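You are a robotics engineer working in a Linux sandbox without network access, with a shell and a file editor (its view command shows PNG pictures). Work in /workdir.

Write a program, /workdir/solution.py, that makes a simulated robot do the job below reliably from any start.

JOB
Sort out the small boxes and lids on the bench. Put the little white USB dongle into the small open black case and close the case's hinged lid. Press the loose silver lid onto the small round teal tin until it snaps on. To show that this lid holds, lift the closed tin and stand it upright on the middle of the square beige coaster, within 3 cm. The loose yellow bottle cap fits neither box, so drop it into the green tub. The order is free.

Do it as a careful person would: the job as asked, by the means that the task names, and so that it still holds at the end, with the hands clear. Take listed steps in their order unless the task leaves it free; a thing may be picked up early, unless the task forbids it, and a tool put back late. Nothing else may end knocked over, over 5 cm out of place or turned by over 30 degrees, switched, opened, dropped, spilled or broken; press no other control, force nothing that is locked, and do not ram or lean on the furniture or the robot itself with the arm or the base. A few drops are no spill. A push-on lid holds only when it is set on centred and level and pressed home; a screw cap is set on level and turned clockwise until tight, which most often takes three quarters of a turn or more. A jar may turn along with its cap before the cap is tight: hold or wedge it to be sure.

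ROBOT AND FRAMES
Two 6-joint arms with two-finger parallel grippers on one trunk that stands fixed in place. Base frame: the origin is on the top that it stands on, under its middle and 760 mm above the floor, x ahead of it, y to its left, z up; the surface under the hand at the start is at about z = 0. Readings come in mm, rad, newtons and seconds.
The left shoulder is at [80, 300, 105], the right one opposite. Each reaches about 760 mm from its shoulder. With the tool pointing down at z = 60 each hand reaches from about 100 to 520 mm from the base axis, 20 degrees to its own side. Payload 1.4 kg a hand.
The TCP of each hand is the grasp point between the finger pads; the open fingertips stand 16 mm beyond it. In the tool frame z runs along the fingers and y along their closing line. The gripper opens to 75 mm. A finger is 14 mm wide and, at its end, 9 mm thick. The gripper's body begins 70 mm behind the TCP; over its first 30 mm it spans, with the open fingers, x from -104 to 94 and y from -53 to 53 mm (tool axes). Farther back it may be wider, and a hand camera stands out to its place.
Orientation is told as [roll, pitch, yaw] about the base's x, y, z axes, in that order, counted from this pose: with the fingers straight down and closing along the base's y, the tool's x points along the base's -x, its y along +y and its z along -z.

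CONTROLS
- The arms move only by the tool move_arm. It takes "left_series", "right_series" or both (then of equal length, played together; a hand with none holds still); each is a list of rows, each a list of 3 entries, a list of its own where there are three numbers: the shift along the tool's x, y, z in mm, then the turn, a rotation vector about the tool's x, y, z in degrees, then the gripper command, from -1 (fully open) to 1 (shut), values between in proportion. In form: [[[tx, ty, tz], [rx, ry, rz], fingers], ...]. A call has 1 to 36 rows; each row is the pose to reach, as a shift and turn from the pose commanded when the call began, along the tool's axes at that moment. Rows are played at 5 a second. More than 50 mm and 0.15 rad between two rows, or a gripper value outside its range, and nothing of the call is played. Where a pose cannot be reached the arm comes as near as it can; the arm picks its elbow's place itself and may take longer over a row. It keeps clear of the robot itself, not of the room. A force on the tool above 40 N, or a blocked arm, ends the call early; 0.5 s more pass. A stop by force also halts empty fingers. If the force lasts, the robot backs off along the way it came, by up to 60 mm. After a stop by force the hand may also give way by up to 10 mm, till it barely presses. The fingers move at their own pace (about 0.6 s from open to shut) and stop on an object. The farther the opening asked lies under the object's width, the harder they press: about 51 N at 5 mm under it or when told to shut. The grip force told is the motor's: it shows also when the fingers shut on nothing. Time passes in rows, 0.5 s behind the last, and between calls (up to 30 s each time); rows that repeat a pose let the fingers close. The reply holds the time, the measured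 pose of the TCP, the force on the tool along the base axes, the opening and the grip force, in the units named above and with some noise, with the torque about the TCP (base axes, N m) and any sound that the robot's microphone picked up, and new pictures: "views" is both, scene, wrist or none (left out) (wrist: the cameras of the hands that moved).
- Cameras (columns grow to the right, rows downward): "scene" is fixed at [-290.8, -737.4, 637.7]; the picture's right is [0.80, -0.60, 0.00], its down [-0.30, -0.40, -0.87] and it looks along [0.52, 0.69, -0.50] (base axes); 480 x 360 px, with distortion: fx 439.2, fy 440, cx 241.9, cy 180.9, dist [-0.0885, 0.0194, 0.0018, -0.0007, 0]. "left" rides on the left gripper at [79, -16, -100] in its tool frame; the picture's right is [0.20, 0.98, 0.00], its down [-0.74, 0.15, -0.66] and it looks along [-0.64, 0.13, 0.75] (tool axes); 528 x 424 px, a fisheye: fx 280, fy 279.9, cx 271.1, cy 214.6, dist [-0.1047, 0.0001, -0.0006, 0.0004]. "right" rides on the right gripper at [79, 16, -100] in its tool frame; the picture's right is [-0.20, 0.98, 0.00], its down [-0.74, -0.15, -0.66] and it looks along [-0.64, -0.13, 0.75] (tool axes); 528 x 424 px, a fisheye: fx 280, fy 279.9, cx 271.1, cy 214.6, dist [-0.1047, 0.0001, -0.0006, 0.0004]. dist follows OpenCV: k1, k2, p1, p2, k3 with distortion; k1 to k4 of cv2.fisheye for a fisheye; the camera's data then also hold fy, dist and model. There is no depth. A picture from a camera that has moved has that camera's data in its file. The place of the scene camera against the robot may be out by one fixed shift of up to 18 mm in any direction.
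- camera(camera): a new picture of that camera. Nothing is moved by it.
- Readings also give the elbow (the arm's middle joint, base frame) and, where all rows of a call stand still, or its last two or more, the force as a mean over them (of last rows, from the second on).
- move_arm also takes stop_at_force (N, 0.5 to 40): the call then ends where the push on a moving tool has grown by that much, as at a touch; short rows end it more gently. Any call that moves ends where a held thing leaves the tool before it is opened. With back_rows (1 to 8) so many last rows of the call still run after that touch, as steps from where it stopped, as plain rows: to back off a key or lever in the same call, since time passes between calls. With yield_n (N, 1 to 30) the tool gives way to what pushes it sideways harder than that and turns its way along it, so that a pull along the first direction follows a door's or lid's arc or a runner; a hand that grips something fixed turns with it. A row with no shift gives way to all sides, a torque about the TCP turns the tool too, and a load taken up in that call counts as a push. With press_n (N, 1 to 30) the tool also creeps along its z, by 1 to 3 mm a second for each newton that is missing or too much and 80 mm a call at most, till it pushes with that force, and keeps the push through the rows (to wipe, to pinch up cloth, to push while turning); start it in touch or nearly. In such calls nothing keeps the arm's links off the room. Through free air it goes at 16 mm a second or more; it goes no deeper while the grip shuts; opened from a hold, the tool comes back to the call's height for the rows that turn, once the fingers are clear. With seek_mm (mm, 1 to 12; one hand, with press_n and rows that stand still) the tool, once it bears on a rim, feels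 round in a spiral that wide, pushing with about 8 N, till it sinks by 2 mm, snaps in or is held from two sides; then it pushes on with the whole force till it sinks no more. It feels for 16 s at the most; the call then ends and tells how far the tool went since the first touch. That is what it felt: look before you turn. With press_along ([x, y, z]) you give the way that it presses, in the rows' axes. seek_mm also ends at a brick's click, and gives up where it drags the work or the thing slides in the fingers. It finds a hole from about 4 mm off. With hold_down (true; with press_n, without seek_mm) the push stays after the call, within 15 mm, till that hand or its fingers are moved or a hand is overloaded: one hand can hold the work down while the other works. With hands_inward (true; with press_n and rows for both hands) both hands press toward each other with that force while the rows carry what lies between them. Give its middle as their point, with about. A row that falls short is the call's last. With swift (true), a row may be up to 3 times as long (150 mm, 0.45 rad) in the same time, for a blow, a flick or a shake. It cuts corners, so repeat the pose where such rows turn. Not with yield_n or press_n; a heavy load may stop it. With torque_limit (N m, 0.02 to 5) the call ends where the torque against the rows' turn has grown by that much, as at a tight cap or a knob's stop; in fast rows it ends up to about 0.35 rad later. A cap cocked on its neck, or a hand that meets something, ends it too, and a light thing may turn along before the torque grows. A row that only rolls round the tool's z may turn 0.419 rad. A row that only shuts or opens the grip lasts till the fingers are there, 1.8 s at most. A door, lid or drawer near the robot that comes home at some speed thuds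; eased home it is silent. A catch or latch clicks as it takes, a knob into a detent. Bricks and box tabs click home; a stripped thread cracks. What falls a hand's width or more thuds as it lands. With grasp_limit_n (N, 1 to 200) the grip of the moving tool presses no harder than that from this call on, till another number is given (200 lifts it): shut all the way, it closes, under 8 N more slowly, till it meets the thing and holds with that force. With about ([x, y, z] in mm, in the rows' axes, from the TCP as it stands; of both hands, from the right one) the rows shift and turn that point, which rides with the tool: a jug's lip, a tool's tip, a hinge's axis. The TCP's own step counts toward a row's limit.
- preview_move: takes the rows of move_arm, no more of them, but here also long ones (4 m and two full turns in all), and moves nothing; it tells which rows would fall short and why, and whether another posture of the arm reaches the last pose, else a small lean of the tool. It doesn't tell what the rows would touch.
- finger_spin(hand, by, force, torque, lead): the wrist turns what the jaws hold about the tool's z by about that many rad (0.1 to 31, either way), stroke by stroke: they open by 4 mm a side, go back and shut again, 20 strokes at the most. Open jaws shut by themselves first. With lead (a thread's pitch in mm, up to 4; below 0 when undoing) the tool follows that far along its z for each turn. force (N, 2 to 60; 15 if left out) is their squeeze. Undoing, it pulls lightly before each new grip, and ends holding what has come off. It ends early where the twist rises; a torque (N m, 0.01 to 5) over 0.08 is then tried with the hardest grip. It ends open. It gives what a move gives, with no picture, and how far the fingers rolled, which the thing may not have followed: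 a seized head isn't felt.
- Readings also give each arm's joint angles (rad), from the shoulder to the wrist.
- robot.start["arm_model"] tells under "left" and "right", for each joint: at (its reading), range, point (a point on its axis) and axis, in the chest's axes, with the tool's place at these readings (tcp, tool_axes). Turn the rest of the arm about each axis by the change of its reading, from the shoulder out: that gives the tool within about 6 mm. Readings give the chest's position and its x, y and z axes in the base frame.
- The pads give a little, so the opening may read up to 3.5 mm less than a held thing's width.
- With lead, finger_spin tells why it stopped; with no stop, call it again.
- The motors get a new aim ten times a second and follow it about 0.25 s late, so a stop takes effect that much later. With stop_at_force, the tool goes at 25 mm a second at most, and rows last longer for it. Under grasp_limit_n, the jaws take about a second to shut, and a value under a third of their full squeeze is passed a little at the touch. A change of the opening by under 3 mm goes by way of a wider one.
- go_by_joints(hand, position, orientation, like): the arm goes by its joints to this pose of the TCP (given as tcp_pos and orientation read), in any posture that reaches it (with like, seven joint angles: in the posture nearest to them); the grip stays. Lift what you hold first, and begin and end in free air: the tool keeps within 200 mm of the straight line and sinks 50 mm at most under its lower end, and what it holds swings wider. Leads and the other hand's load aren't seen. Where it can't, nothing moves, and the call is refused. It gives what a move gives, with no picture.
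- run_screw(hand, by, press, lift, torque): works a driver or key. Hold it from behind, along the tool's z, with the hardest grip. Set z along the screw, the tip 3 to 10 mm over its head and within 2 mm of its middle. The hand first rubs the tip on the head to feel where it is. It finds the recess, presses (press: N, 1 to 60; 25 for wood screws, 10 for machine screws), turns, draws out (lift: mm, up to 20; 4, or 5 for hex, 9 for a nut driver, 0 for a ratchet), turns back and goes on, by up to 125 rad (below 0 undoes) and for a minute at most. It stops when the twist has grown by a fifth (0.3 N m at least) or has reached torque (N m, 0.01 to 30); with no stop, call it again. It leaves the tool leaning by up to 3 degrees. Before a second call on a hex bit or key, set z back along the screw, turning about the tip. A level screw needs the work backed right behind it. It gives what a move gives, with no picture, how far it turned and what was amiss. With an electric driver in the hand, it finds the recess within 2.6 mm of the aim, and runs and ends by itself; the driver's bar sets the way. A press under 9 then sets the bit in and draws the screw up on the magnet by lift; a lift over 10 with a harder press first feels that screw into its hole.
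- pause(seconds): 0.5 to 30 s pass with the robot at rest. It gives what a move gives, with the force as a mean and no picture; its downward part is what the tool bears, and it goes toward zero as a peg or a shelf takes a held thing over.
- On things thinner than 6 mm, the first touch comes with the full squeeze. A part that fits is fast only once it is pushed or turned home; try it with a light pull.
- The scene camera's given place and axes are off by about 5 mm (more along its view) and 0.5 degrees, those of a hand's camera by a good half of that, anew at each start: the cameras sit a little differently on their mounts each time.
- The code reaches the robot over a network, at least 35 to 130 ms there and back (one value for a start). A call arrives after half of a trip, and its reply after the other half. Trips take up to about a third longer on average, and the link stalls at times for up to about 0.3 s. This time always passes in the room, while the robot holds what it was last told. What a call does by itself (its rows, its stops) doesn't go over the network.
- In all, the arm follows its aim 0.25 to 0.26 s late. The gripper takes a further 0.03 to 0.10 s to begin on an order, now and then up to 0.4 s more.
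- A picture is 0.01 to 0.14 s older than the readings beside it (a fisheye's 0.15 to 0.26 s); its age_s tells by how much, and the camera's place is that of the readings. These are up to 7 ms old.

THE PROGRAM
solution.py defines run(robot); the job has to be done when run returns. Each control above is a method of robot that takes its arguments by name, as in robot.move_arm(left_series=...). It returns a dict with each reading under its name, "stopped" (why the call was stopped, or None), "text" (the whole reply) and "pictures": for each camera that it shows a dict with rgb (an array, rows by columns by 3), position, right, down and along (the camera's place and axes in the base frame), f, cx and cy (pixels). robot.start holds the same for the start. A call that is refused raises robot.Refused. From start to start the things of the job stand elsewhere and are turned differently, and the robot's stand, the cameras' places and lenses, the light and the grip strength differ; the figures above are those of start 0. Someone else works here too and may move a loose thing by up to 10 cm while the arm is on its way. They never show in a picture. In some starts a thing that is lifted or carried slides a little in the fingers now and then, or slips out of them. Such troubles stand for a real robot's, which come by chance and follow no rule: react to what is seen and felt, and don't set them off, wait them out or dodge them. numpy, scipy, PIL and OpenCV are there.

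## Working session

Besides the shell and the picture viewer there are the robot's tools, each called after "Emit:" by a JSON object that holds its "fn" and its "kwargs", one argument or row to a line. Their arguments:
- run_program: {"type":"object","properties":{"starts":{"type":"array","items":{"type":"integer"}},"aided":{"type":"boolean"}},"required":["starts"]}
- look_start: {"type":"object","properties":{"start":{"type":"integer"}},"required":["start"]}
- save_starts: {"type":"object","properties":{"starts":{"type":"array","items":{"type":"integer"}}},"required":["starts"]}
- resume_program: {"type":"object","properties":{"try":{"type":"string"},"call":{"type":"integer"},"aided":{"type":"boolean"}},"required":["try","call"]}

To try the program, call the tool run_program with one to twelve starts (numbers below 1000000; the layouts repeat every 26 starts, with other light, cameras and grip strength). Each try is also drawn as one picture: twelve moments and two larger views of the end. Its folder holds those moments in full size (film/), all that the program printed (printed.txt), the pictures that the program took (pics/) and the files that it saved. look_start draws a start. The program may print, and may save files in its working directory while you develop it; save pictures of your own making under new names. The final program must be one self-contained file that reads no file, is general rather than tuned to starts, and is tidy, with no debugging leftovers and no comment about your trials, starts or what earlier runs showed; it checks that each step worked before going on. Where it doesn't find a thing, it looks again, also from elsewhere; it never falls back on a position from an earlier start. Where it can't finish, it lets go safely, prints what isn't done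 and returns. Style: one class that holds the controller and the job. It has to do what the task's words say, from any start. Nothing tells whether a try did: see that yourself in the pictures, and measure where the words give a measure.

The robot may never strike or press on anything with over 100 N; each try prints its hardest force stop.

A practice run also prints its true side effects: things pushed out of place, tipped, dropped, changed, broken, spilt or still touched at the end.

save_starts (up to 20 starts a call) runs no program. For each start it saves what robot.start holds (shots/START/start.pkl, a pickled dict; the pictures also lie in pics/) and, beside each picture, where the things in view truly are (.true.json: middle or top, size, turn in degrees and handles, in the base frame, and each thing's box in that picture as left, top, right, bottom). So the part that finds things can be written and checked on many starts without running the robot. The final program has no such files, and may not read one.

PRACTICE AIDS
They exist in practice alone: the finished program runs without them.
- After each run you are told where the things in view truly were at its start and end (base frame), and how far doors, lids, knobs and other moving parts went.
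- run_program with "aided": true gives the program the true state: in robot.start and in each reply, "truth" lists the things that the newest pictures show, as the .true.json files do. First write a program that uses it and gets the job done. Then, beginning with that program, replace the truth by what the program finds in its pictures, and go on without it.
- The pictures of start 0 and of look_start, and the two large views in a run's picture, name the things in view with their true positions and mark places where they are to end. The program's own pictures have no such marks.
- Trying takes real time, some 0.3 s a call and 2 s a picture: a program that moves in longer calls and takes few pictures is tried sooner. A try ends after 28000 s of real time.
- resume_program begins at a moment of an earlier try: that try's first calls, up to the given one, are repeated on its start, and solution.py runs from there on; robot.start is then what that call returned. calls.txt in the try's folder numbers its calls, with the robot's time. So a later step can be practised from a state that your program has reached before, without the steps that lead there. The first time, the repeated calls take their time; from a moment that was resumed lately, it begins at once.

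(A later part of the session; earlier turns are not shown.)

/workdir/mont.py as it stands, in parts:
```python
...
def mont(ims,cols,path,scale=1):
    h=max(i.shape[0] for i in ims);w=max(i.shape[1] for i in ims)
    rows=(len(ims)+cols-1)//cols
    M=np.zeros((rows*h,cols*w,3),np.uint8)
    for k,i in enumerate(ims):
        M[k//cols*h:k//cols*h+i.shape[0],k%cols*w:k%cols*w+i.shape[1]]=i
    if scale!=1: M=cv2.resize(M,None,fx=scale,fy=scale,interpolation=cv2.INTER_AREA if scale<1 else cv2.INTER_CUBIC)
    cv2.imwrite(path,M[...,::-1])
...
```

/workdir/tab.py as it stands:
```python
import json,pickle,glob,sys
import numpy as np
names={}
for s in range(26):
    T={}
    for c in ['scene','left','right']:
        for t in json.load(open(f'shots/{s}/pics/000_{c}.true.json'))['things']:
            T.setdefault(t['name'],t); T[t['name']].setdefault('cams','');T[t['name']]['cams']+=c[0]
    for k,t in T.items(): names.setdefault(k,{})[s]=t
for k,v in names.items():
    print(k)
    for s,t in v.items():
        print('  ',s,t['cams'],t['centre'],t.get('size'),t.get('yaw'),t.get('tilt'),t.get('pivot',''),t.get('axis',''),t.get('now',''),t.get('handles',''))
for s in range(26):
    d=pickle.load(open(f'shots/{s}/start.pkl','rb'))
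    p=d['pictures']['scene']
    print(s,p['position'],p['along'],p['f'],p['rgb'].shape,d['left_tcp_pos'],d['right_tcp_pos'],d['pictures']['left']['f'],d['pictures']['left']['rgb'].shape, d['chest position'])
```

```bash
cd /workdir && cat ba0.py fit1.py fing2.py e4.py
```

```text
import pickle,sys,time,numpy as np,cv2
from cam import *
from explib import Model,rpy,rv,lg
np.set_printoptions(precision=2,suppress=True,linewidth=200)
RES=1.5; X0,X1,Y0,Y1=-60,500,-640,640
def gripmask(h):
    m=np.ones((424,528),np.uint8)
    cv2.circle(m,(271,215),1,1,1)
    yy,xx=np.mgrid[:424,:528]; m[np.hypot(xx-271,yy-215)>262]=0
    if h=='right': P=[(198,182),(212,200),(230,320),(350,330),(335,160),(352,158),(465,280),(425,424),(105,424),(105,320)]
    else: P=[(195,145),(215,160),(192,325),(322,310),(332,180),(352,172),(450,320),(440,424),(110,424),(78,270)]
    cv2.fillPoly(m,[np.array(P)],0); m[:3]=0
    return m
def tex(v):
    p=v['p']; g=v['g']
    xs=np.arange(X0,X1,RES);ys=np.arange(Y0,Y1,RES)
    X=np.stack(list(np.meshgrid(xs,ys,indexing='ij'))+[np.zeros((len(xs),len(ys)))],-1)
    u=proj(p,v['C'],v['R'],X).astype(np.float32)
    o=cv2.remap(g,u[...,0],u[...,1],cv2.INTER_LINEAR)
    m=cv2.remap(v['m'],u[...,0],u[...,1],cv2.INTER_NEAREST)
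    d=np.linalg.norm(X-v['C'],axis=-1)
    m[d*d/v['C'][2]/280>2.6]=0
    m[X[...,0]>465]=0
    m=m.astype(np.float32)
    def nb(s): return cv2.GaussianBlur(o*m,(0,0),s)/(cv2.GaussianBlur(m,(0,0),s)+1e-3)
    v['tex']=(nb(1.0)-nb(5))*m; v['tm']=m; v['CR']=(v['C'].copy(),v['R'].copy())
def mkview(h,r):
    p=r['pictures'][h]; C,R=campose(p)
    rgb=p['rgb'].astype(np.float32); gray=rgb.mean(2); m=gripmask(h)
    s=cv2.GaussianBlur(rgb,(0,0),1.5); med=np.median(gray[:180][m[:180]>0])
    chroma=s/(s.sum(2,keepdims=True)+10); c0=np.median(chroma[:180][m[:180]>0],0)
    bad=((np.linalg.norm(chroma-c0,axis=2)>0.09)|(s.mean(2)>135)).astype(np.uint8)
    m[cv2.dilate(bad,np.ones((7,7)))>0]=0
    return dict(h=h,p=p,C=C,R=R,C0=C,R0=R,g=np.log(gray+8),m=m,q=np.array(r[h+'_joint angles'])[[0,1,3,4,5,6]],tp=np.array(r[h+'_tcp_pos']),tR=rpy(r[h+'_orientation']),r=r)
def match(a,b,S,H=14,step=20):
    both=cv2.blur(a['tm']*b['tm'],(2*H+1,2*H+1)); out=[]
    for i in range(H+S,both.shape[0]-H-S,step):
        for j in range(H+S,both.shape[1]-H-S,step):
            if both[i,j]<0.85: continue
            c=cv2.matchTemplate(b['tex'][i-H-S:i+H+S+1,j-H-S:j+H+S+1],a['tex'][i-H:i+H+1,j-H:j+H+1],cv2.TM_CCOEFF_NORMED)
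            k,l=np.unravel_index(c.argmax(),c.shape)
            if c[k,l]<0.6 or min(k,l)==0 or max(k,l)==2*S: continue
            dk=0.5*(c[k-1,l]-c[k+1,l])/(c[k-1,l]+c[k+1,l]-2*c[k,l]);dl=0.5*(c[k,l-1]-c[k,l+1])/(c[k,l-1]+c[k,l+1]-2*c[k,l])
            out.append((i,j,i+k-S+dk,j+l-S+dl,c[k,l]))
    if len(out)<6: return None
    o=np.array(out)
    A=np.c_[X0+o[:,0]*RES,Y0+o[:,1]*RES,0*o[:,0]];B=np.c_[X0+o[:,2]*RES,Y0+o[:,3]*RES,0*o[:,0]]
    Hm,inl=cv2.findHomography(A[:,:2],B[:,:2],cv2.RANSAC,2.0)
    if Hm is None or inl.sum()<8: return None
    inl=inl[:,0]>0
    def loc(v,X):
        d=(X-v['CR'][0])@v['CR'][1]; return d/np.linalg.norm(d,axis=1)[:,None]
    return loc(a,A[inl]),loc(b,B[inl]),len(o)
def ground(C,R,d):
    w=d@R.T; return C[:2]-w[:,:2]*(C[2]/w[:,2])[:,None]
def solve(V,M,sp=8,sr=0.05):
    n=len(V)
    for it in range(6):
        Hh=np.zeros((6*n,6*n));g=np.zeros(6*n);res=[]
        for (i,j),(da,db,_) in M.items():
            def f(x):
                Ca=V[i]['C']+x[:3];Ra=rv(x[3:6])@V[i]['R'];Cb=V[j]['C']+x[6:9];Rb=rv(x[9:])@V[j]['R']
                return ((ground(Ca,Ra,da)-ground(Cb,Rb,db))*480/(Ca[2]+Cb[2])).ravel()
            r=f(np.zeros(12));J=np.array([(f(np.eye(12)[k]*1e-5)-r)/1e-5 for k in range(12)]).T
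            e=np.linalg.norm(r.reshape(-1,2),axis=1);res.append(e)
            w=np.repeat(1/(1+(e/(0.8 if it>1 else 20))**2),2)/0.7**2
            idx=np.r_[6*i:6*i+6,6*j:6*j+6]
            Hh[np.ix_(idx,idx)]+=J.T@(J*w[:,None]);g[idx]+=J.T@(w*r)
        for i,v in enumerate(V):
            arm=v['R']@v['R0'].T@(v['tp']-v['C0'])
            r=np.r_[(v['C']+arm-v['tp'])/sp,lg(v['R']@v['R0'].T)/sr]
            J=np.zeros((6,6));J[:3,:3]=np.eye(3)/sp;J[:3,3:]=np.cross(np.eye(3),arm).T/sp;J[3:,3:]=np.eye(3)/sr
            Hh[6*i:6*i+6,6*i:6*i+6]+=J.T@J;g[6*i:6*i+6]+=J.T@r
        dx=-np.linalg.solve(Hh,g).reshape(-1,6)
        for v,d in zip(V,dx): v['C']=v['C']+d[:3];v['R']=rv(d[3:])@v['R']
    res=np.concatenate(res);print('n',len(res),'median res',np.median(res),np.percentile(res,90))
if __name__=='__main__':
  for run in sys.argv[1:]:
    L=pickle.load(open(f'runs/{run}/log.pkl','rb'))
    V=[mkview(list(r['pictures'])[0],r) for t,r in L if t=='view']
    for S in (24,10,3):
        t=time.time()
        for v in V: tex(v)
        M={}
        for i,a in enumerate(V):
            ov=np.array([(a['tm']*b['tm']).sum() if j!=i else 0 for j,b in enumerate(V)])
            cand=list(np.argsort(-ov)[:5])+[j for j in np.argsort(-ov) if V[j]['h']!=a['h']][:2]
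            for j in cand:
                if (j,i) in M or (i,j) in M: continue
                m=match(a,V[j],S)
                if m is not None: M[i,j]=m
        print(len(M),'pairs',time.time()-t); solve(V,M)
    for i,v in enumerate(V):
        D=v['R']@v['R0'].T
        v['n']=sum(len(m[0]) for k,m in M.items() if i in k)
        if len(sys.argv)==2: print(i,v['h'][0],v['tp'],v['q'],'dTCP',v['C']+D@(v['tp']-v['C0'])-v['tp'],'rot',np.degrees(lg(D)),v['n'])
    pickle.dump(([{k:x for k,x in v.items() if k not in('tex','tm','g','m')} for v in V],M,L[0][1]),open(f'runs/{run}/ba.pkl','wb'))
import pickle,sys,numpy as np
from explib import *
from scipy.optimize import least_squares
for run in sys.argv[1:]:
    V,M,start=pickle.load(open(f'runs/{run}/ba.pkl','rb'))
    mod={h:Model(start['arm_model'][h],np.array([0,0,105.])) for h in('left','right')}
    for v in V:
        p,R,P,A=mod[v['h']].fk(v['q'],True)
        J=np.vstack([np.cross(A,v['C0']-P).T,A.T]); v['J']=J
        pts=[(P[1]+P[2])/2,P[2],(P[2]+P[3])/2,P[3],P[4],(P[5]+0.5*(p-P[5]))]; ms=[0.6,0.6,0.5,0.4,0.4,0.9]; lk=[1,1,2,2,3,5]
        v['tau']=np.array([sum(np.cross(x-P[j],[0,0,-9.81*m])@A[j] for x,m,l in zip(pts,ms,lk) if l>=j) for j in range(6)])/1000
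    N=36
    for name,use in [('+tilt',(1,0,0)),('+scale',(0,1,0)),('+sin',(0,0,1)),('+tilt+scale',(1,1,0))]:
        def res(x,raw=False):
            out=[]
            Rg=rv([0,0,x[2]*.01])
            for v in V:
                t=x[4:4+N] if v['h']=='left' else x[4+N:]
                m=mod[v['h']]
                dq=t[:6]*.01+t[12:18]*v['tau']*.01+use[1]*t[24:30]*(v['q']-m.at)*.01+use[2]*(t[24:30]*np.sin(v['q']-m.at)+t[30:36]*(np.cos(v['q']-m.at)-1))*.01
                p0,Ra=m.fk(v['q']); p1,Rb=m.fk(v['q']+dq)
                D=Rb@Ra.T
                C=p1+D@(v['C0']-p0)+Rb@t[6:9]; R=D@v['R0']@rv(t[9:12]*.01)
                B=rv(use[0]*np.r_[t[18:20],0]*.01); b=m.pt[0]*[1,1,0]
                C=b+B@(C-b)+use[0]*t[20:23];R=B@R
                Cm=Rg@v['C']*(1+x[3]*.01)+np.r_[x[:2],0]
                out.append(np.r_[Cm-C,np.degrees(lg(Rg@v['R']@R.T))])
            out=np.array(out)
            if raw: return out
            pr=np.r_[[20,20,5,5],np.tile(np.r_[[5]*6,[2]*3,[.4]*3,[.5]*6,[2]*2,[1]*4,[2]*12],2)]
            return np.r_[(out/[.5,.5,.5,.1,.1,.1]).ravel(),x/pr]
        s=least_squares(res,np.zeros(4+2*N));r=res(s.x,True)
        print(run,name,'rms',np.sqrt((r**2).mean(0)),'gauge',s.x[:4])
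        for t in(s.x[4:4+N],s.x[4+N:]): print('    off',np.degrees(t[:6]*.01),'mount',t[6:9],'sag',np.degrees(t[13:17]*.01),*(('tilt',np.degrees(t[18:20]*.01),t[20:23]) if use[0] else ()),t[24:] if any(use[1:]) else '')
from fing import *
import fing
for h in('right','left'):
    cs=[];Rs=[]
    for s in range(26):
        r=pickle.load(open(f'shots/{s}/start.pkl','rb'));p=r['pictures'][h];C,R=campose(p);T=rpy(r[h+'_orientation']);tp=np.array(r[h+'_tcp_pos'])
        cs.append(T.T@(C-tp));Rs.append(T.T@R)
    print(h,np.mean(cs,0),np.std(cs,0),np.round(np.mean(Rs,0),4).tolist())
    u,_,vt=np.linalg.svd(np.mean(Rs,0))
    for w in W:
        if w['h']==h: w['c']=np.mean(cs,0);w['R']=u@vt
def find(w,m,S,reach):
    P,D=pts(S,w);u=uv(w,m,P);t=uv(w,m,P+D*.1)-u;n=np.c_[-t[:,1],t[:,0]]/np.linalg.norm(t,axis=1)[:,None]
    sg=np.repeat(S[:,0],10)*(1 if w['h']=='right' else -1)
    inner=uv(w,m,np.c_[0*sg+4,sg*(w['gap']/2+3),0*sg-20]);n*=np.sign(((u-inner)*n).sum(1))[:,None]
    o=np.arange(reach,-reach-.1,-.5);q=u[:,None]+o[None,:,None]*n[:,None]
    img=cv2.GaussianBlur(w['p']['rgb'].astype(np.float32),(0,0),.7)
    pr=cv2.remap(img,q[...,0].astype(np.float32),q[...,1].astype(np.float32),cv2.INTER_LINEAR)
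    g=np.linalg.norm(pr[:,2:]-pr[:,:-2],axis=2);o=o[1:-1]
    pk=(g[:,1:-1]>=g[:,2:])&(g[:,1:-1]>g[:,:-2])&(g[:,1:-1]>np.maximum(6,.4*g.max(1))[:,None])
    k=pk.argmax(1)+1;i=np.arange(len(k));ok=pk.any(1)
    d=.5*(g[i,k-1]-g[i,k+1])/(g[i,k-1]+g[i,k+1]-2*g[i,k]-1e-9)
    return u+n*(o[k]-.5*d)[:,None],n,ok
M=np.zeros((len(W),6));S0=S.copy()
for it,reach in enumerate((25,12,8,5,4,4,4)):
    F=[find(w,m,S,reach) for w,m in zip(W,M)]
    if it<2:
        for f in F: f[2][70:]=False
    def res(x):
        Sx=S0.copy();Sx[:,1:]+=x[:S0[:,1:].size].reshape(-1,6)*free;m=x[S0[:,1:].size:].reshape(-1,6)
        return np.concatenate([((uv(w,mm,pts(Sx,w)[0])-f[0])*f[1]).sum(1)*f[2]/.5 for w,mm,f in zip(W,m,F)]+[(m/[2.5,2.5,2.5,.4,.4,.4]).ravel()*.7,x[:S0[:,1:].size]/3,m.mean(0)*[10,10,10,30,30,30]])
    free=np.ones((len(S),6));free[[3,6],1]=0;free[[3,6],4]=0;free[[0,1,2,4,5,7,8],0]=0;free[[0,1,2,4,5,7,8],3]=0
    x=np.r_[(S-S0)[:,1:].ravel(),M.ravel()]
    s=least_squares(res,x,loss='soft_l1',max_nfev=8);S[:,1:]=S0[:,1:]+s.x[:S0[:,1:].size].reshape(-1,6)*free;M=s.x[S0[:,1:].size:].reshape(-1,6)
    r=res(s.x)[:90*len(W)].reshape(len(W),9,10)*.5;print(reach,np.sqrt((r**2).mean((0,2))))
print(np.round(S,1).tolist());print(M);print(M.std(0))
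pickle.dump({(w['name'],w['h']):m for w,m in zip(W,M)},open('mounts.pkl','wb'))
SURVEY=[(230,-25,150,0,0,0),(200,15,150,0,0,0),(200,55,150,0,0,0),(310,55,150,60,0,0),(330,30,145,-70,0,0),(330,10,150,75,0,-20),(320,-10,150,-20,0,0)]
def run(robot):
    x=X(robot)
    try:
        for h,sg in(('right',1),('left',-1)):
            p,R=x.radial(h,300,0,250,0,-50)
            x.jmove(h,p,R,hold=3,tag='wall',views='wrist')
            for (r_,b,z,yaw,pitch,roll) in SURVEY:
                p,R=x.radial(h,r_,b*sg,z,yaw*sg,pitch,roll*sg)
                x.jmove(h,p,R,tag='view',views='wrist')
            p,R=x.radial(h,220,-20*sg,160); x.jmove(h,p,R)
    finally:
        x.save()
```

```bash
cd /workdir && cat mont.py fing.py && python - <<'E'
import pickle
from mont import mont
L=pickle.load(open('runs/007_start27/log.pkl','rb'))
ims=[list(r['pictures'].values())[0]['rgb'] for t,r in L if t in('view','wall')]
mont(ims,4,'v/a.png',0.9)
E
python tab.py | sed -n '81,260p' | cut -c1-90; cat shots/0/pics/000_scene.true.json | head -c 3000
```

```text
import cv2,numpy as np,pickle
def mont(ims,cols,path,scale=1):
    h=max(i.shape[0] for i in ims);w=max(i.shape[1] for i in ims)
    rows=(len(ims)+cols-1)//cols
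    M=np.zeros((rows*h,cols*w,3),np.uint8)
    for k,i in enumerate(ims):
        M[k//cols*h:k//cols*h+i.shape[0],k%cols*w:k%cols*w+i.shape[1]]=i
    if scale!=1: M=cv2.resize(M,None,fx=scale,fy=scale,interpolation=cv2.INTER_AREA if scale<1 else cv2.INTER_CUBIC)
    cv2.imwrite(path,M[...,::-1])
if __name__=='__main__':
  for part,(a,b) in enumerate([(0,12),(12,26)]):
    ims=[]
    for s in range(a,b):
        im=pickle.load(open(f'shots/{s}/start.pkl','rb'))['pictures']['scene']['rgb'].copy()
        cv2.putText(im,str(s),(5,25),0,0.8,(255,255,0),2); ims.append(im)
    mont(ims,4,f'v/scenes{part}.png')
import pickle,glob
from cam import *
from explib import *
from mont import mont
from scipy.optimize import least_squares
from scipy.ndimage import map_coordinates
W=[]
for f in sorted(glob.glob('runs/007*/log.pkl')):
    for t,r in pickle.load(open(f,'rb')):
        if t=='wall':
            h=list(r['pictures'])[0];p=r['pictures'][h];C,R=campose(p);T=rpy(r[h+'_orientation']);tp=np.array(r[h+'_tcp_pos'])
            W.append(dict(h=h,p=p,c=T.T@(C-tp),R=T.T@R,gap=r[h+'_finger_gap'],name=f[10:17]))
for h in('right','left'): print(h,np.mean([w['c'] for w in W if w['h']==h],0),np.std([w['c'] for w in W if w['h']==h],0),np.round(np.mean([w['R'] for w in W if w['h']==h],0),4).tolist())
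# segments: side, a, b (y from inner face, outward)
S=[(1,(9,2,9),(9,6.5,-12)),(1,(9,8,-18),(9.5,24,-57)),(1,(9.5,24.5,-60),(9.5,24.5,-66)),(1,(-6,0,8),(-38,0,-36)),
   (-1,(9,2,9),(9,7,-13)),(-1,(9,9,-18),(10,21,-51)),(-1,(-6,0,8),(-38,0,-36)),(1,(8.5,0.2,12.5),(8.5,1.6,12.5)),(-1,(8.5,0.2,12.5),(8.5,1.6,12.5))]
S=np.array([[s,*a,*b] for s,a,b in S],float)
def pts(S,w,n=10):
    t=np.linspace(0,1,n)[None,:,None]; P=S[:,None,1:4]*(1-t)+S[:,None,4:7]*t; D=np.broadcast_to((S[:,4:7]-S[:,1:4])[:,None],P.shape).copy()
    sg=S[:,0,None]*(1 if w['h']=='right' else -1)
    P[...,1]=sg*(P[...,1]+w['gap']/2);D[...,1]*=sg
    return P.reshape(-1,3),D.reshape(-1,3)/np.linalg.norm(D.reshape(-1,3),axis=1)[:,None]
def uv(w,m,P): return proj(w['p'],w['c']+m[:3],w['R']@rv(m[3:6]*.01),P)
if __name__=='__main__':
  ims=[]
  for w in W[:12]:
    im=cv2.resize(w['p']['rgb'],None,fx=1,fy=1);im=(255*(im/255.)**.7).astype(np.uint8)
    for u in uv(w,np.zeros(6),pts(S,w)[0]): im[int(round(u[1])),int(round(u[0]))]=(255,0,0)
    ims.append(im[120:360,60:490])
  mont(ims,3,'v/a.png',1.3)
string cleaner tin
   0 slr [101.0, -110.0, 39.0] [46.0, 46.0, 78.0] -66.0 0    
   1 slr [171.0, -145.0, 39.0] [46.0, 46.0, 78.0] 157.0 0    
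   2 slr [136.0, -74.0, 39.0] [46.0, 46.0, 78.0] -92.0 0    
   3 slr [118.0, -103.0, 39.0] [46.0, 46.0, 78.0] 141.0 0    
   4 slr [212.0, -178.0, 39.0] [46.0, 46.0, 78.0] 117.0 0    
   5 slr [256.0, 72.0, 39.0] [46.0, 46.0, 78.0] 75.0 0    
   6 slr [143.0, -90.0, 39.0] [46.0, 46.0, 78.0] -3.0 0    
   7 slr [185.0, -106.0, 39.0] [46.0, 46.0, 78.0] -132.0 0    
   8 slr [142.0, 13.0, 39.0] [46.0, 46.0, 78.0] -127.0 0    
   9 slr [233.0, -123.0, 39.0] [46.0, 46.0, 78.0] -151.0 0    
   10 slr [189.0, -125.0, 39.0] [46.0, 46.0, 78.0] 150.0 0    
   11 slr [169.0, -204.0, 39.0] [46.0, 46.0, 78.0] 23.0 0    
   12 slr [106.0, -122.0, 39.0] [46.0, 46.0, 78.0] -73.0 0    
   13 slr [116.0, 27.0, 39.0] [46.0, 46.0, 78.0] 131.0 0    
   14 slr [145.0, 24.0, 39.0] [46.0, 46.0, 78.0] -138.0 0    
   15 slr [178.0, -81.0, 39.0] [46.0, 46.0, 78.0] 3.0 0    
   16 slr [200.0, -114.0, 39.0] [46.0, 46.0, 78.0] 93.0 0    
   17 slr [143.0, -150.0, 39.0] [46.0, 46.0, 78.0] -53.0 0    
   18 slr [107.0, -91.0, 39.0] [46.0, 46.0, 78.0] 123.0 0    
   19 slr [175.0, -170.0, 39.0] [46.0, 46.0, 78.0] -63.0 0    
   20 slr [209.0, -163.0, 39.0] [46.0, 46.0, 78.0] 26.0 0    
   21 slr [171.0, 37.0, 39.0] [46.0, 46.0, 78.0] 84.0 0    
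   22 slr [202.0, -157.0, 39.0] [46.0, 46.0, 78.0] -81.0 0    
   23 slr [237.0, -194.0, 39.0] [46.0, 46.0, 78.0] 106.0 0    
   24 slr [256.0, -186.0, 39.0] [46.0, 46.0, 78.0] -74.0 0    
   25 slr [164.0, 97.0, 39.0] [46.0, 46.0, 78.0] 154.0 0    
stone coaster
   0 slr [285.0, -80.0, 6.0] [102.0, 102.0, 11.0] -74.0 0    
   1 slr [359.0, -4.0, 6.0] [102.0, 102.0, 11.0] 126.0 0    
   2 slr [238.0, -81.0, 6.0] [102.0, 102.0, 11.0] -16.0 0    
   3 slr [246.0, 71.0, 6.0] [102.0, 102.0, 11.0] 174.0 0    
   4 slr [287.0, 1.0, 6.0] [102.0, 102.0, 11.0] -154.0 0    
   5 slr [382.0, 14.0, 6.0] [102.0, 102.0, 11.0] 34.0 0    
   6 slr [344.0, 72.0, 6.0] [102.0, 102.0, 11.0] -10.0 0    
   7 slr [383.0, -82.0, 6.0] [102.0, 102.0, 11.0] 136.0 0    
   8 slr [281.0, 147.0, 6.0] [102.0, 102.0, 11.0] 79.0 0    
   9 slr [389.0, -6.0, 6.0] [102.0, 102.0, 11.0] -90.0 0    
   10 slr [327.0, -63.0, 6.0] [102.0, 102.0, 11.0] -100.0 0    
   11 slr [336.0, -88.0, 6.0] [102.0, 102.0, 11.0] -71.0 0    
   12 slr [380.0, -112.0, 6.0] [102.0, 102.0, 11.0] -57.0 0    
   13 slr [360.0, -10.0, 6.0] [102.0, 102.0, 11.0] 143.0 0    
   14 slr [315.0, 63.0, 6.0] [102.0, 102.0, 11.0] 177.0 0    
   15 slr [371.0, -117.0, 6.0] [102.0, 102.0, 11.0] 72.0 0    
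   16 slr [240.0, 112.0, 6.0] [102.0, 102.0, 11.0] -91.0 0    
   17 slr [304.0, -9.0, 6.0] [102.0, 102.0, 11.0] -61.0 0    
   18 slr [362.0, 67.0, 6.0] [102.0, 102.0, 11.0] -66.0 0    
   19 slr [376.0, -41.0, 6.0] [102.0, 102.0, 11.0] -117.0 0    
   20 slr [347.0, 3.0, 6.0] [102.0, 102.0, 11.0] 81.0 0    
   21 slr [401.0, -36.0, 6.0] [102.0, 102.0, 11.0] 161.0 0    
   22 slr [296.0, -3.0, 6.0] [102.0, 102.0, 11.0] -81.0 0    
   23 slr [292.0, -52.0, 6.0] [102.0, 102.0, 11.0] -6.0 0    
   24 slr [294.0, 6.0, 6.0] [102.0, 102.0, 11.0] -157.0 0    
   25 slr [390.0, 78.0, 6.0] [102.0, 102.0, 11.0] 27.0 0    
lid
   0 slr [250.0, -260.0, 7.0] [32.0, 32.0, 13.0] 0.0 0    
   1 slr [250.0, -310.0, 7.0] [32.0, 32.0, 13.0] 0.0 0    
   2 slr [250.0, -310.0, 7.0] [32.0, 32.0, 13.0] 0.0 0    
   3 slr [250.0, -210.0, 7.0] [32.0, 32.0, 13.0] 0.0 0    
   4 slr [250.0, -310.0, 7.0] [32.0, 32.0, 13.0] 0.0 0    
   5 slr [250.0, -210.0, 7.0] [32.0, 32.0, 13.0] 0.0 0    
   6 slr [250.0, -210.0, 7.0] [32.0, 32.0, 13.0] 0.0 0    
   7 slr [250.0, -310.0, 7.0] [32.0, 32.0, 13.0] 0.0 0    
   8 slr [250.0, -110.0, 7.0] [32.0, 32.0, 13.0] 0.0 0    
   9 slr [250.0, -210.0, 7.0] [32.0, 32.0, 13.0] 0.0 0    
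   10 slr [250.0, -310.0, 7.0] [32.0, 32.0, 13.0] 0.0 0    
   11 slr [250.0, -310.0, 7.0] [32.0, 32.0, 13.0] 0.0 0    
   12 slr [250.0, -310.0, 7.0] [32.0, 32.0, 13.0] 0.0 0    
   13 slr [250.0, -210.0, 7.0] [32.0, 32.0, 13.0] 0.0 0    
   14 slr [250.0, -260.0, 7.0] [32.0, 32.0, 13.0] 0.0 0    
   15 slr [250.0, -310.0, 7.0] [32.0, 32.0, 13.0] 0.0 0    
   16 slr [250.0, -210.0, 7.0] [32.0, 32.0, 13.0] 0.0 0    
   17 slr [250.0, -210.0, 7.0] [32.0, 32.0, 13.0] 0.0 0    
   18 slr [250.0, -210.0, 7.0] [32.0, 32.0, 13.0] 0.0 0    
   19 slr [250.0, -310.0, 7.0] [32.0, 32.0, 13.0] 0.0 0    
   20 slr [250.0, -310.0, 7.0] [32.0, 32.0, 13.0] 0.0 0    
   21 slr [250.0, -260.0, 7.0] [32.0, 32.0, 13.0] 0.0 0    
   22 slr [250.0, -310.0, 7.0] [32.0, 32.0, 13.0] 0.0 0    
   23 slr [250.0, -260.0, 7.0] [32.0, 32.0, 13.0] 0.0 0    
   24 slr [250.0, -260.0, 7.0] [32.0, 32.0, 13.0] 0.0 0    
   25 slr [250.0, -110.0, 7.0] [32.0, 32.0, 13.0] 0.0 0    
dead cell tub
   0 slr [321.0, -380.0, 35.0] [110.0, 110.0, 70.0] 151.0 0    
   1 slr [314.0, -422.0, 35.0] [110.0, 110.0, 70.0] -63.0 0    
   2 slr [324.0, -425.0, 35.0] [110.0, 110.0, 70.0] -150.0 0    
   3 slr [319.0, -305.0, 35.0] [110.0, 110.0, 70.0] -12.0 0    
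   4 slr [276.0, -491.0, 35.0] [110.0, 110.0, 70.0] -122.0 0    
   5 slr [383.0, -246.0, 35.0] [110.0, 110.0, 70.0] 178.0 0    
   6 slr [355.0, -261.0, 35.0] [110.0, 110.0, 70.0] -61.0 0    
   7 slr [238.0, -428.0, 35.0] [110.0, 110.0, 70.0] 133.0 0    
   8 slr [321.0, -301.0, 35.0] [110.0, 110.0, 70.0] 151.0 0    
   9 slr [318.0, -324.0, 35.0] [110.0, 110.0, 70.0] 26.0 0    
   10 slr [390.0, -499.0, 35.0] [110.0, 110.0, 70.0] -94.0 0    
   11 slr [365.0, -486.0, 35.0] [110.0, 110.0, 70.0] -84.0 0    
   12 slr [337.0, -423.0, 35.0] [110.0, 110.0, 70.0] -14.0 0    
   13 slr [323.0, -392.0, 35.0] [110.0, 110.0, 70.0] -5.0 0    
   14 slr [287.0, -416.0, 35.0] [110.0, 110.0, 70.0] 72.0 0    
   15 slr [291.0, -478.0, 35.0] [110.0, 110.0, 70.0] 80.0 0    
   16 slr [255.0, -317.0, 35.0] [110.0, 110.0, 70.0] -126.0 0    
   17 slr [355.0, -323.0, 35.0] [110.0, 110.0, 70.0] 15.0 0    
   18 slr [287.0, -382.0, 35.0] [110.0, 110.0, 70.0] 165.0 0    
   19 slr [375.0, -353.0, 35.0] [110.0, 110.0, 70.0] 144.0 0    
   20 slr [398.0, -347.0, 35.0] [110.0, 110.0, 70.0] -11.0 0    
   21 slr [266.0, -410.0, 35.0] [110.0, 110.0, 70.0] -94.0 0    
   22 slr [247.0, -412.0, 35.0] [110.0, 110.0, 70.0] 111.0 0    
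   23 slr [345.0, -371.0, 35.0] [110.0, 110.0, 70.0] -54.0 0    
   24 slr [302.0, -391.0, 35.0] [110.0, 110.0, 70.0] -116.0 0    
   25 slr [275.0, -255.0, 35.0] [110.0, 110.0, 70.0] -116.0 0    
tin lid
   0 slr [350.0, -180.0, 6.0] [48.0, 48.0, 12.0] 0.0 0    
   1 slr [350.0, -230.0, 6.0] [48.0, 48.0, 12.0] 0.0 0    
   2 slr [350.0, -230.0, 6.0] [48.0, 48.0, 12.0] 0.0 0    
   3 slr [350.0, -130.0, 6.0] [48.0, 48.0, 12.0] 0.0 0    
   4 slr [350.0, -230.0, 6.0] [48.0, 48.0, 12.0] 0.0 0    
   5 slr [350.0, -130.0, 6.0] [48.0, 48.0, 12.0] 0.0 0    
   6 slr [350.0, -130.0, 6.0] [48.0, 48.0, 12.0] 0.0 0    
   7 slr [350.0, -230.0, 6.0] [48.0, 48.0, 12.0] 0.0 0    
   8 slr [350.0, -30.0, 6.0] [48.0, 48.0, 12.0] 0.0 0    
   9 slr [350.0, -130.0, 6.0] [48.0, 48.0, 12.0] 0.0 0    
   10 slr [350.0, -230.0, 6.0] [48.0, 48.0, 12.0] 0.0 0    
   11 slr [350.0, -230.0, 6.0] [48.0, 48.0, 12.0] 0.0 0    
   12 slr [350.0, -230.0, 6.0] [48.0, 48.0, 12.0] 0.0 0    
   13 slr [350.0, -130.0, 6.0] [48.0, 48.0, 12.0] 0.0 0    
   14 slr [350.0, -180.0, 6.0] [48.0, 48.0, 12.0] 0.0 0    
   15 slr [350.0, -230.0, 6.0] [48.0, 48.0, 12.0] 0.0 0    
   16 slr [350.0, -130.0, 6.0] [48.0, 48.0, 12.0] 0.0 0    
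   17 slr [350.0, -130.0, 6.0] [48.0, 48.0, 12.0] 0.0 0    
   18 slr [350.0, -130.0, 6.0] [48.0, 48.0, 12.0] 0.0 0    
   19 slr [350.0, -230.0, 6.0] [48.0, 48.0, 12.0] 0.0 0    
   20 slr [350.0, -230.0, 6.0] [48.0, 48.0, 12.0] 0.0 0    
   21 slr [350.0, -180.0, 6.0] [48.0, 48.0, 12.0] 0.0 0    
   22 slr [350.0, -230.0, 6.0] [48.0, 48.0, 12.0] 0.0 0    
   23 slr [350.0, -180.0, 6.0] [48.0, 48.0, 12.0] 0.0 0    
   24 slr [350.0, -180.0, 6.0] [48.0, 48.0, 12.0] 0.0 0    
   25 slr [350.0, -30.0, 6.0] [48.0, 48.0, 12.0] 0.0 0    
headphones
   0 slr [270.0, 480.0, 37.0] [165.0, 183.0, 73.0] 80.0 0    [[186.0, 495.0, 17.0]]
   1 slr [270.0, 430.0, 37.0] [165.0, 183.0, 73.0] 80.0 0    [[186.0, 445.0, 17.0]]
   2 slr [270.0, 430.0, 37.0] [165.0, 183.0, 73.0] 80.0 0    [[186.0, 445.0, 17.0]]
   3 slr [270.0, 530.0, 37.0] [165.0, 183.0, 73.0] 80.0 0    [[186.0, 545.0, 17.0]]
   4 slr [270.0, 430.0, 37.0] [165.0, 183.0, 73.0] 80.0 0    [[186.0, 445.0, 17.0]]
   5 slr [270.0, 530.0, 37.0] [165.0, 183.0, 73.0] 80.0 0    [[186.0, 545.0, 17.0]]
   6 slr [270.0, 530.0, 37.0] [165.0, 183.0, 73.0] 80.0 0    [[186.0, 545.0, 17.0]]
   7 slr [270.0, 430.0, 37.0] [165.0, 183.0, 73.0] 80.0 0    [[186.0, 445.0, 17.0]]
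   8 slr [270.0, 630.0, 37.0] [165.0, 183.0, 73.0] 80.0 0    [[186.0, 645.0, 17.0]]
   9 slr [270.0, 530.0, 37.0] [165.0, 183.0, 73.0] 80.0 0    [[186.0, 545.0, 17.0]]
   10 slr [270.0, 430.0, 37.0] [165.0, 183.0, 73.0] 80.0 0    [[186.0, 445.0, 17.0]]
   11 slr [270.0, 430.0, 37.0] [165.0, 183.0, 73.0] 80.0 0    [[186.0, 445.0, 17.0]]
   12 slr [270.0, 430.0, 37.0] [165.0, 183.0, 73.0] 80.0 0    [[186.0, 445.0, 17.0]]
   13 slr [270.0, 530.0, 37.0] [165.0, 183.0, 73.0] 80.0 0    [[186.0, 545.0, 17.0]]
   14 slr [270.0, 480.0, 37.0] [165.0, 183.0, 73.0] 80.0 0    [[186.0, 495.0, 17.0]]
   15 slr [270.0, 430.0, 37.0] [165.0, 183.0, 73.0] 80.0 0    [[186.0, 445.0, 17.0]]
   16 slr [270.0, 530.0, 37.0] [165.0, 183.0, 73.0] 80.0 0    [[186.0, 545.0, 17.0]]
   17 slr [270.0, 530.0, 37.0] [165.0, 183.0, 73.0] 80.0 0    [[186.0, 545.0, 17.0]]
   18 slr [270.0, 530.0, 37.0] [165.0, 183.0, 73.0] 80.0 0    [[186.0, 545.0, 17.0]]
   19 slr [270.0, 430.0, 37.0] [165.0, 183.0, 73.0] 80.0 0    [[186.0, 445.0, 17.0]]
   20 slr [270.0, 430.0, 37.0] [165.0, 183.0, 73.0] 80.0 0    [[186.0, 445.0, 17.0]]
   21 slr [270.0, 480.0, 37.0] [165.0, 183.0, 73.0] 80.0 0    [[186.0, 495.0, 17.0]]
   22 slr [270.0, 430.0, 37.0] [165.0, 183.0, 73.0] 80.0 0    [[186.0, 445.0, 17.0]]
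   23 slr [270.0, 480.0, 37.0] [165.0, 183.0, 73.0] 80.0 0    [[186.0, 495.0, 17.0]]
   24 slr [270.0, 480.0, 37.0] [165.0, 183.0, 73.0] 80.0 0    [[186.0, 495.0, 17.0]]
   25 slr [270.0, 630.0, 37.0] [165.0, 183.0, 73.0] 80.0 0    [[186.0, 645.0, 17.0]]
pen pot
   0 slr [380.0, 640.0, 49.0] [80.0, 80.0, 98.0] 0.0 0    
   1 slr [380.0, 590.0, 49.0] [80.0, 80.0, 98.0] 0.0 0    
   2 slr [380.0, 590.0, 49.0] [80.0, 80.0, 98.0] 0.0 0    
   3 slr [380.0, 690.0, 49.0] [80.0, 80.0, 98.0] 0.0 0    
   4 slr [380.0, 590.0, 49.0] [80.0, 80.0, 98.0] 0.0 0    
   5 slr [380.0, 690.0, 49.0] [80.0, 80.0, 98.0] 0.0 0    
   6 slr [380.0, 690.0, 49.0] [80.0, 80.0, 98.0] 0.0 0    
   7 slr [380.0, 590.0, 49.0] [80.0, 80.0, 98.0] 0.0 0    
   9 slr [380.0, 690.0, 49.0] [80.0, 80.0, 98.0] 0.0 0    
   10 slr [380.0, 590.0, 49.0] [80.0, 80.0, 98.0] 0.0 0    
   11 slr [380.0, 590.0, 49.0] [80.0, 80.0, 98.0] 0.0 0    
   12 slr [380.0, 590.0, 49.0] [80.0, 80.0, 98.0] 0.0 0    
   13 slr [380.0, 690.0, 49.0] [80.0, 80.0, 98.0] 0.0 0    
   14 slr [380.0, 640.0, 49.0] [80.0, 80.0, 98.0] 0.0 0    
   15 slr [380.0, 590.0, 49.0] [80.0, 80.0, 98.0] 0.0 0    
   16 slr [380.0, 690.0, 49.0] [80.0, 80.0, 98.0] 0.0 0    
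   17 slr [380.0, 690.0, 49.0] [80.0, 80.0, 98.0] 0.0 0    
{"time_s": 0.0, "things": [{"name": "usb dongle", "centre": [292.0, 107.0, 4.0], "size": [29.0, 14.0, 8.0], "yaw": -172.0, "tilt": 0, "foot_top_z": [0.0, 8.0], "box": [223, 188, 233, 194]}, {"name": "charging case", "centre": [422.0, 204.0, 15.0], "size": [66.0, 58.0, 30.0], "yaw": 34.0, "tilt": 0, "foot_top_z": [0.0, 30.0], "box": [232, 151, 255, 171]}, {"name": "charging case lid", "centre": [400.0, 237.0, 58.0], "handles": [[397.0, 240.0, 87.0]], "moves": "turns", "axis": [-0.83, -0.56, 0.0], "pivot": [406.0, 228.0, 30.0], "now": 100.0, "shut_open": [0.0, 100.0], "box": [224, 134, 238, 159]}, {"name": "string cleaner tin", "centre": [101.0, -110.0, 39.0], "size": [46.0, 46.0, 78.0], "yaw": -66.0, "tilt": 0, "foot_top_z": [0.0, 78.0], "box": [202, 226, 225, 268]}, {"name": "stone coaster", "centre": [285.0, -80.0, 6.0], "size": [102.0, 102.0, 11.0], "yaw": -74.0, "tilt": 0, "foot_top_z": [0.0, 11.0], "box": [241, 205, 271, 235]}, {"name": "lid", "centre": [250.0, -260.0, 7.0], "size": [32.0, 32.0, 13.0], "yaw": 0.0, "tilt": 0, "foot_top_z": [0.0, 13.0], "box": [305, 261, 321, 275]}, {"name": "dead cell tub", "centre": [321.0, -380.0, 35.0], "size": [110.0, 110.0, 70.0], "yaw": 151.0, "tilt": 0, "foot_top_z": [0.0, 70.0], "box": [345, 240, 423, 309]}, {"name": "tin lid", "centre": [350.0, -180.0, 6.0], "size": [48.0, 48.0, 12.0], "yaw": 0.0, "tilt": 0, "foot_top_z": [0.0, 13.0], "box": [308, 225, 329, 241]}, {"name": "headphones", "centre": [270.0, 480.0, 37.0], "size": [165.0, 183.0, 73.0], "yaw": 80.0, "tilt": 0, "foot_top_z": [0.0, 73.0], "handles": [[186.0, 495.0, 17.0]], "box": [138, 118, 189, 157]}, {"name": "pen pot", "centre": [380.0, 640.0, 49.0], "size": [80.0, 80.0, 98.0], "yaw": 0.0, "tilt": 0, "foot_top_z":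 [0.0, 98.0], "box": [150, 96, 173, 126]}]}
```

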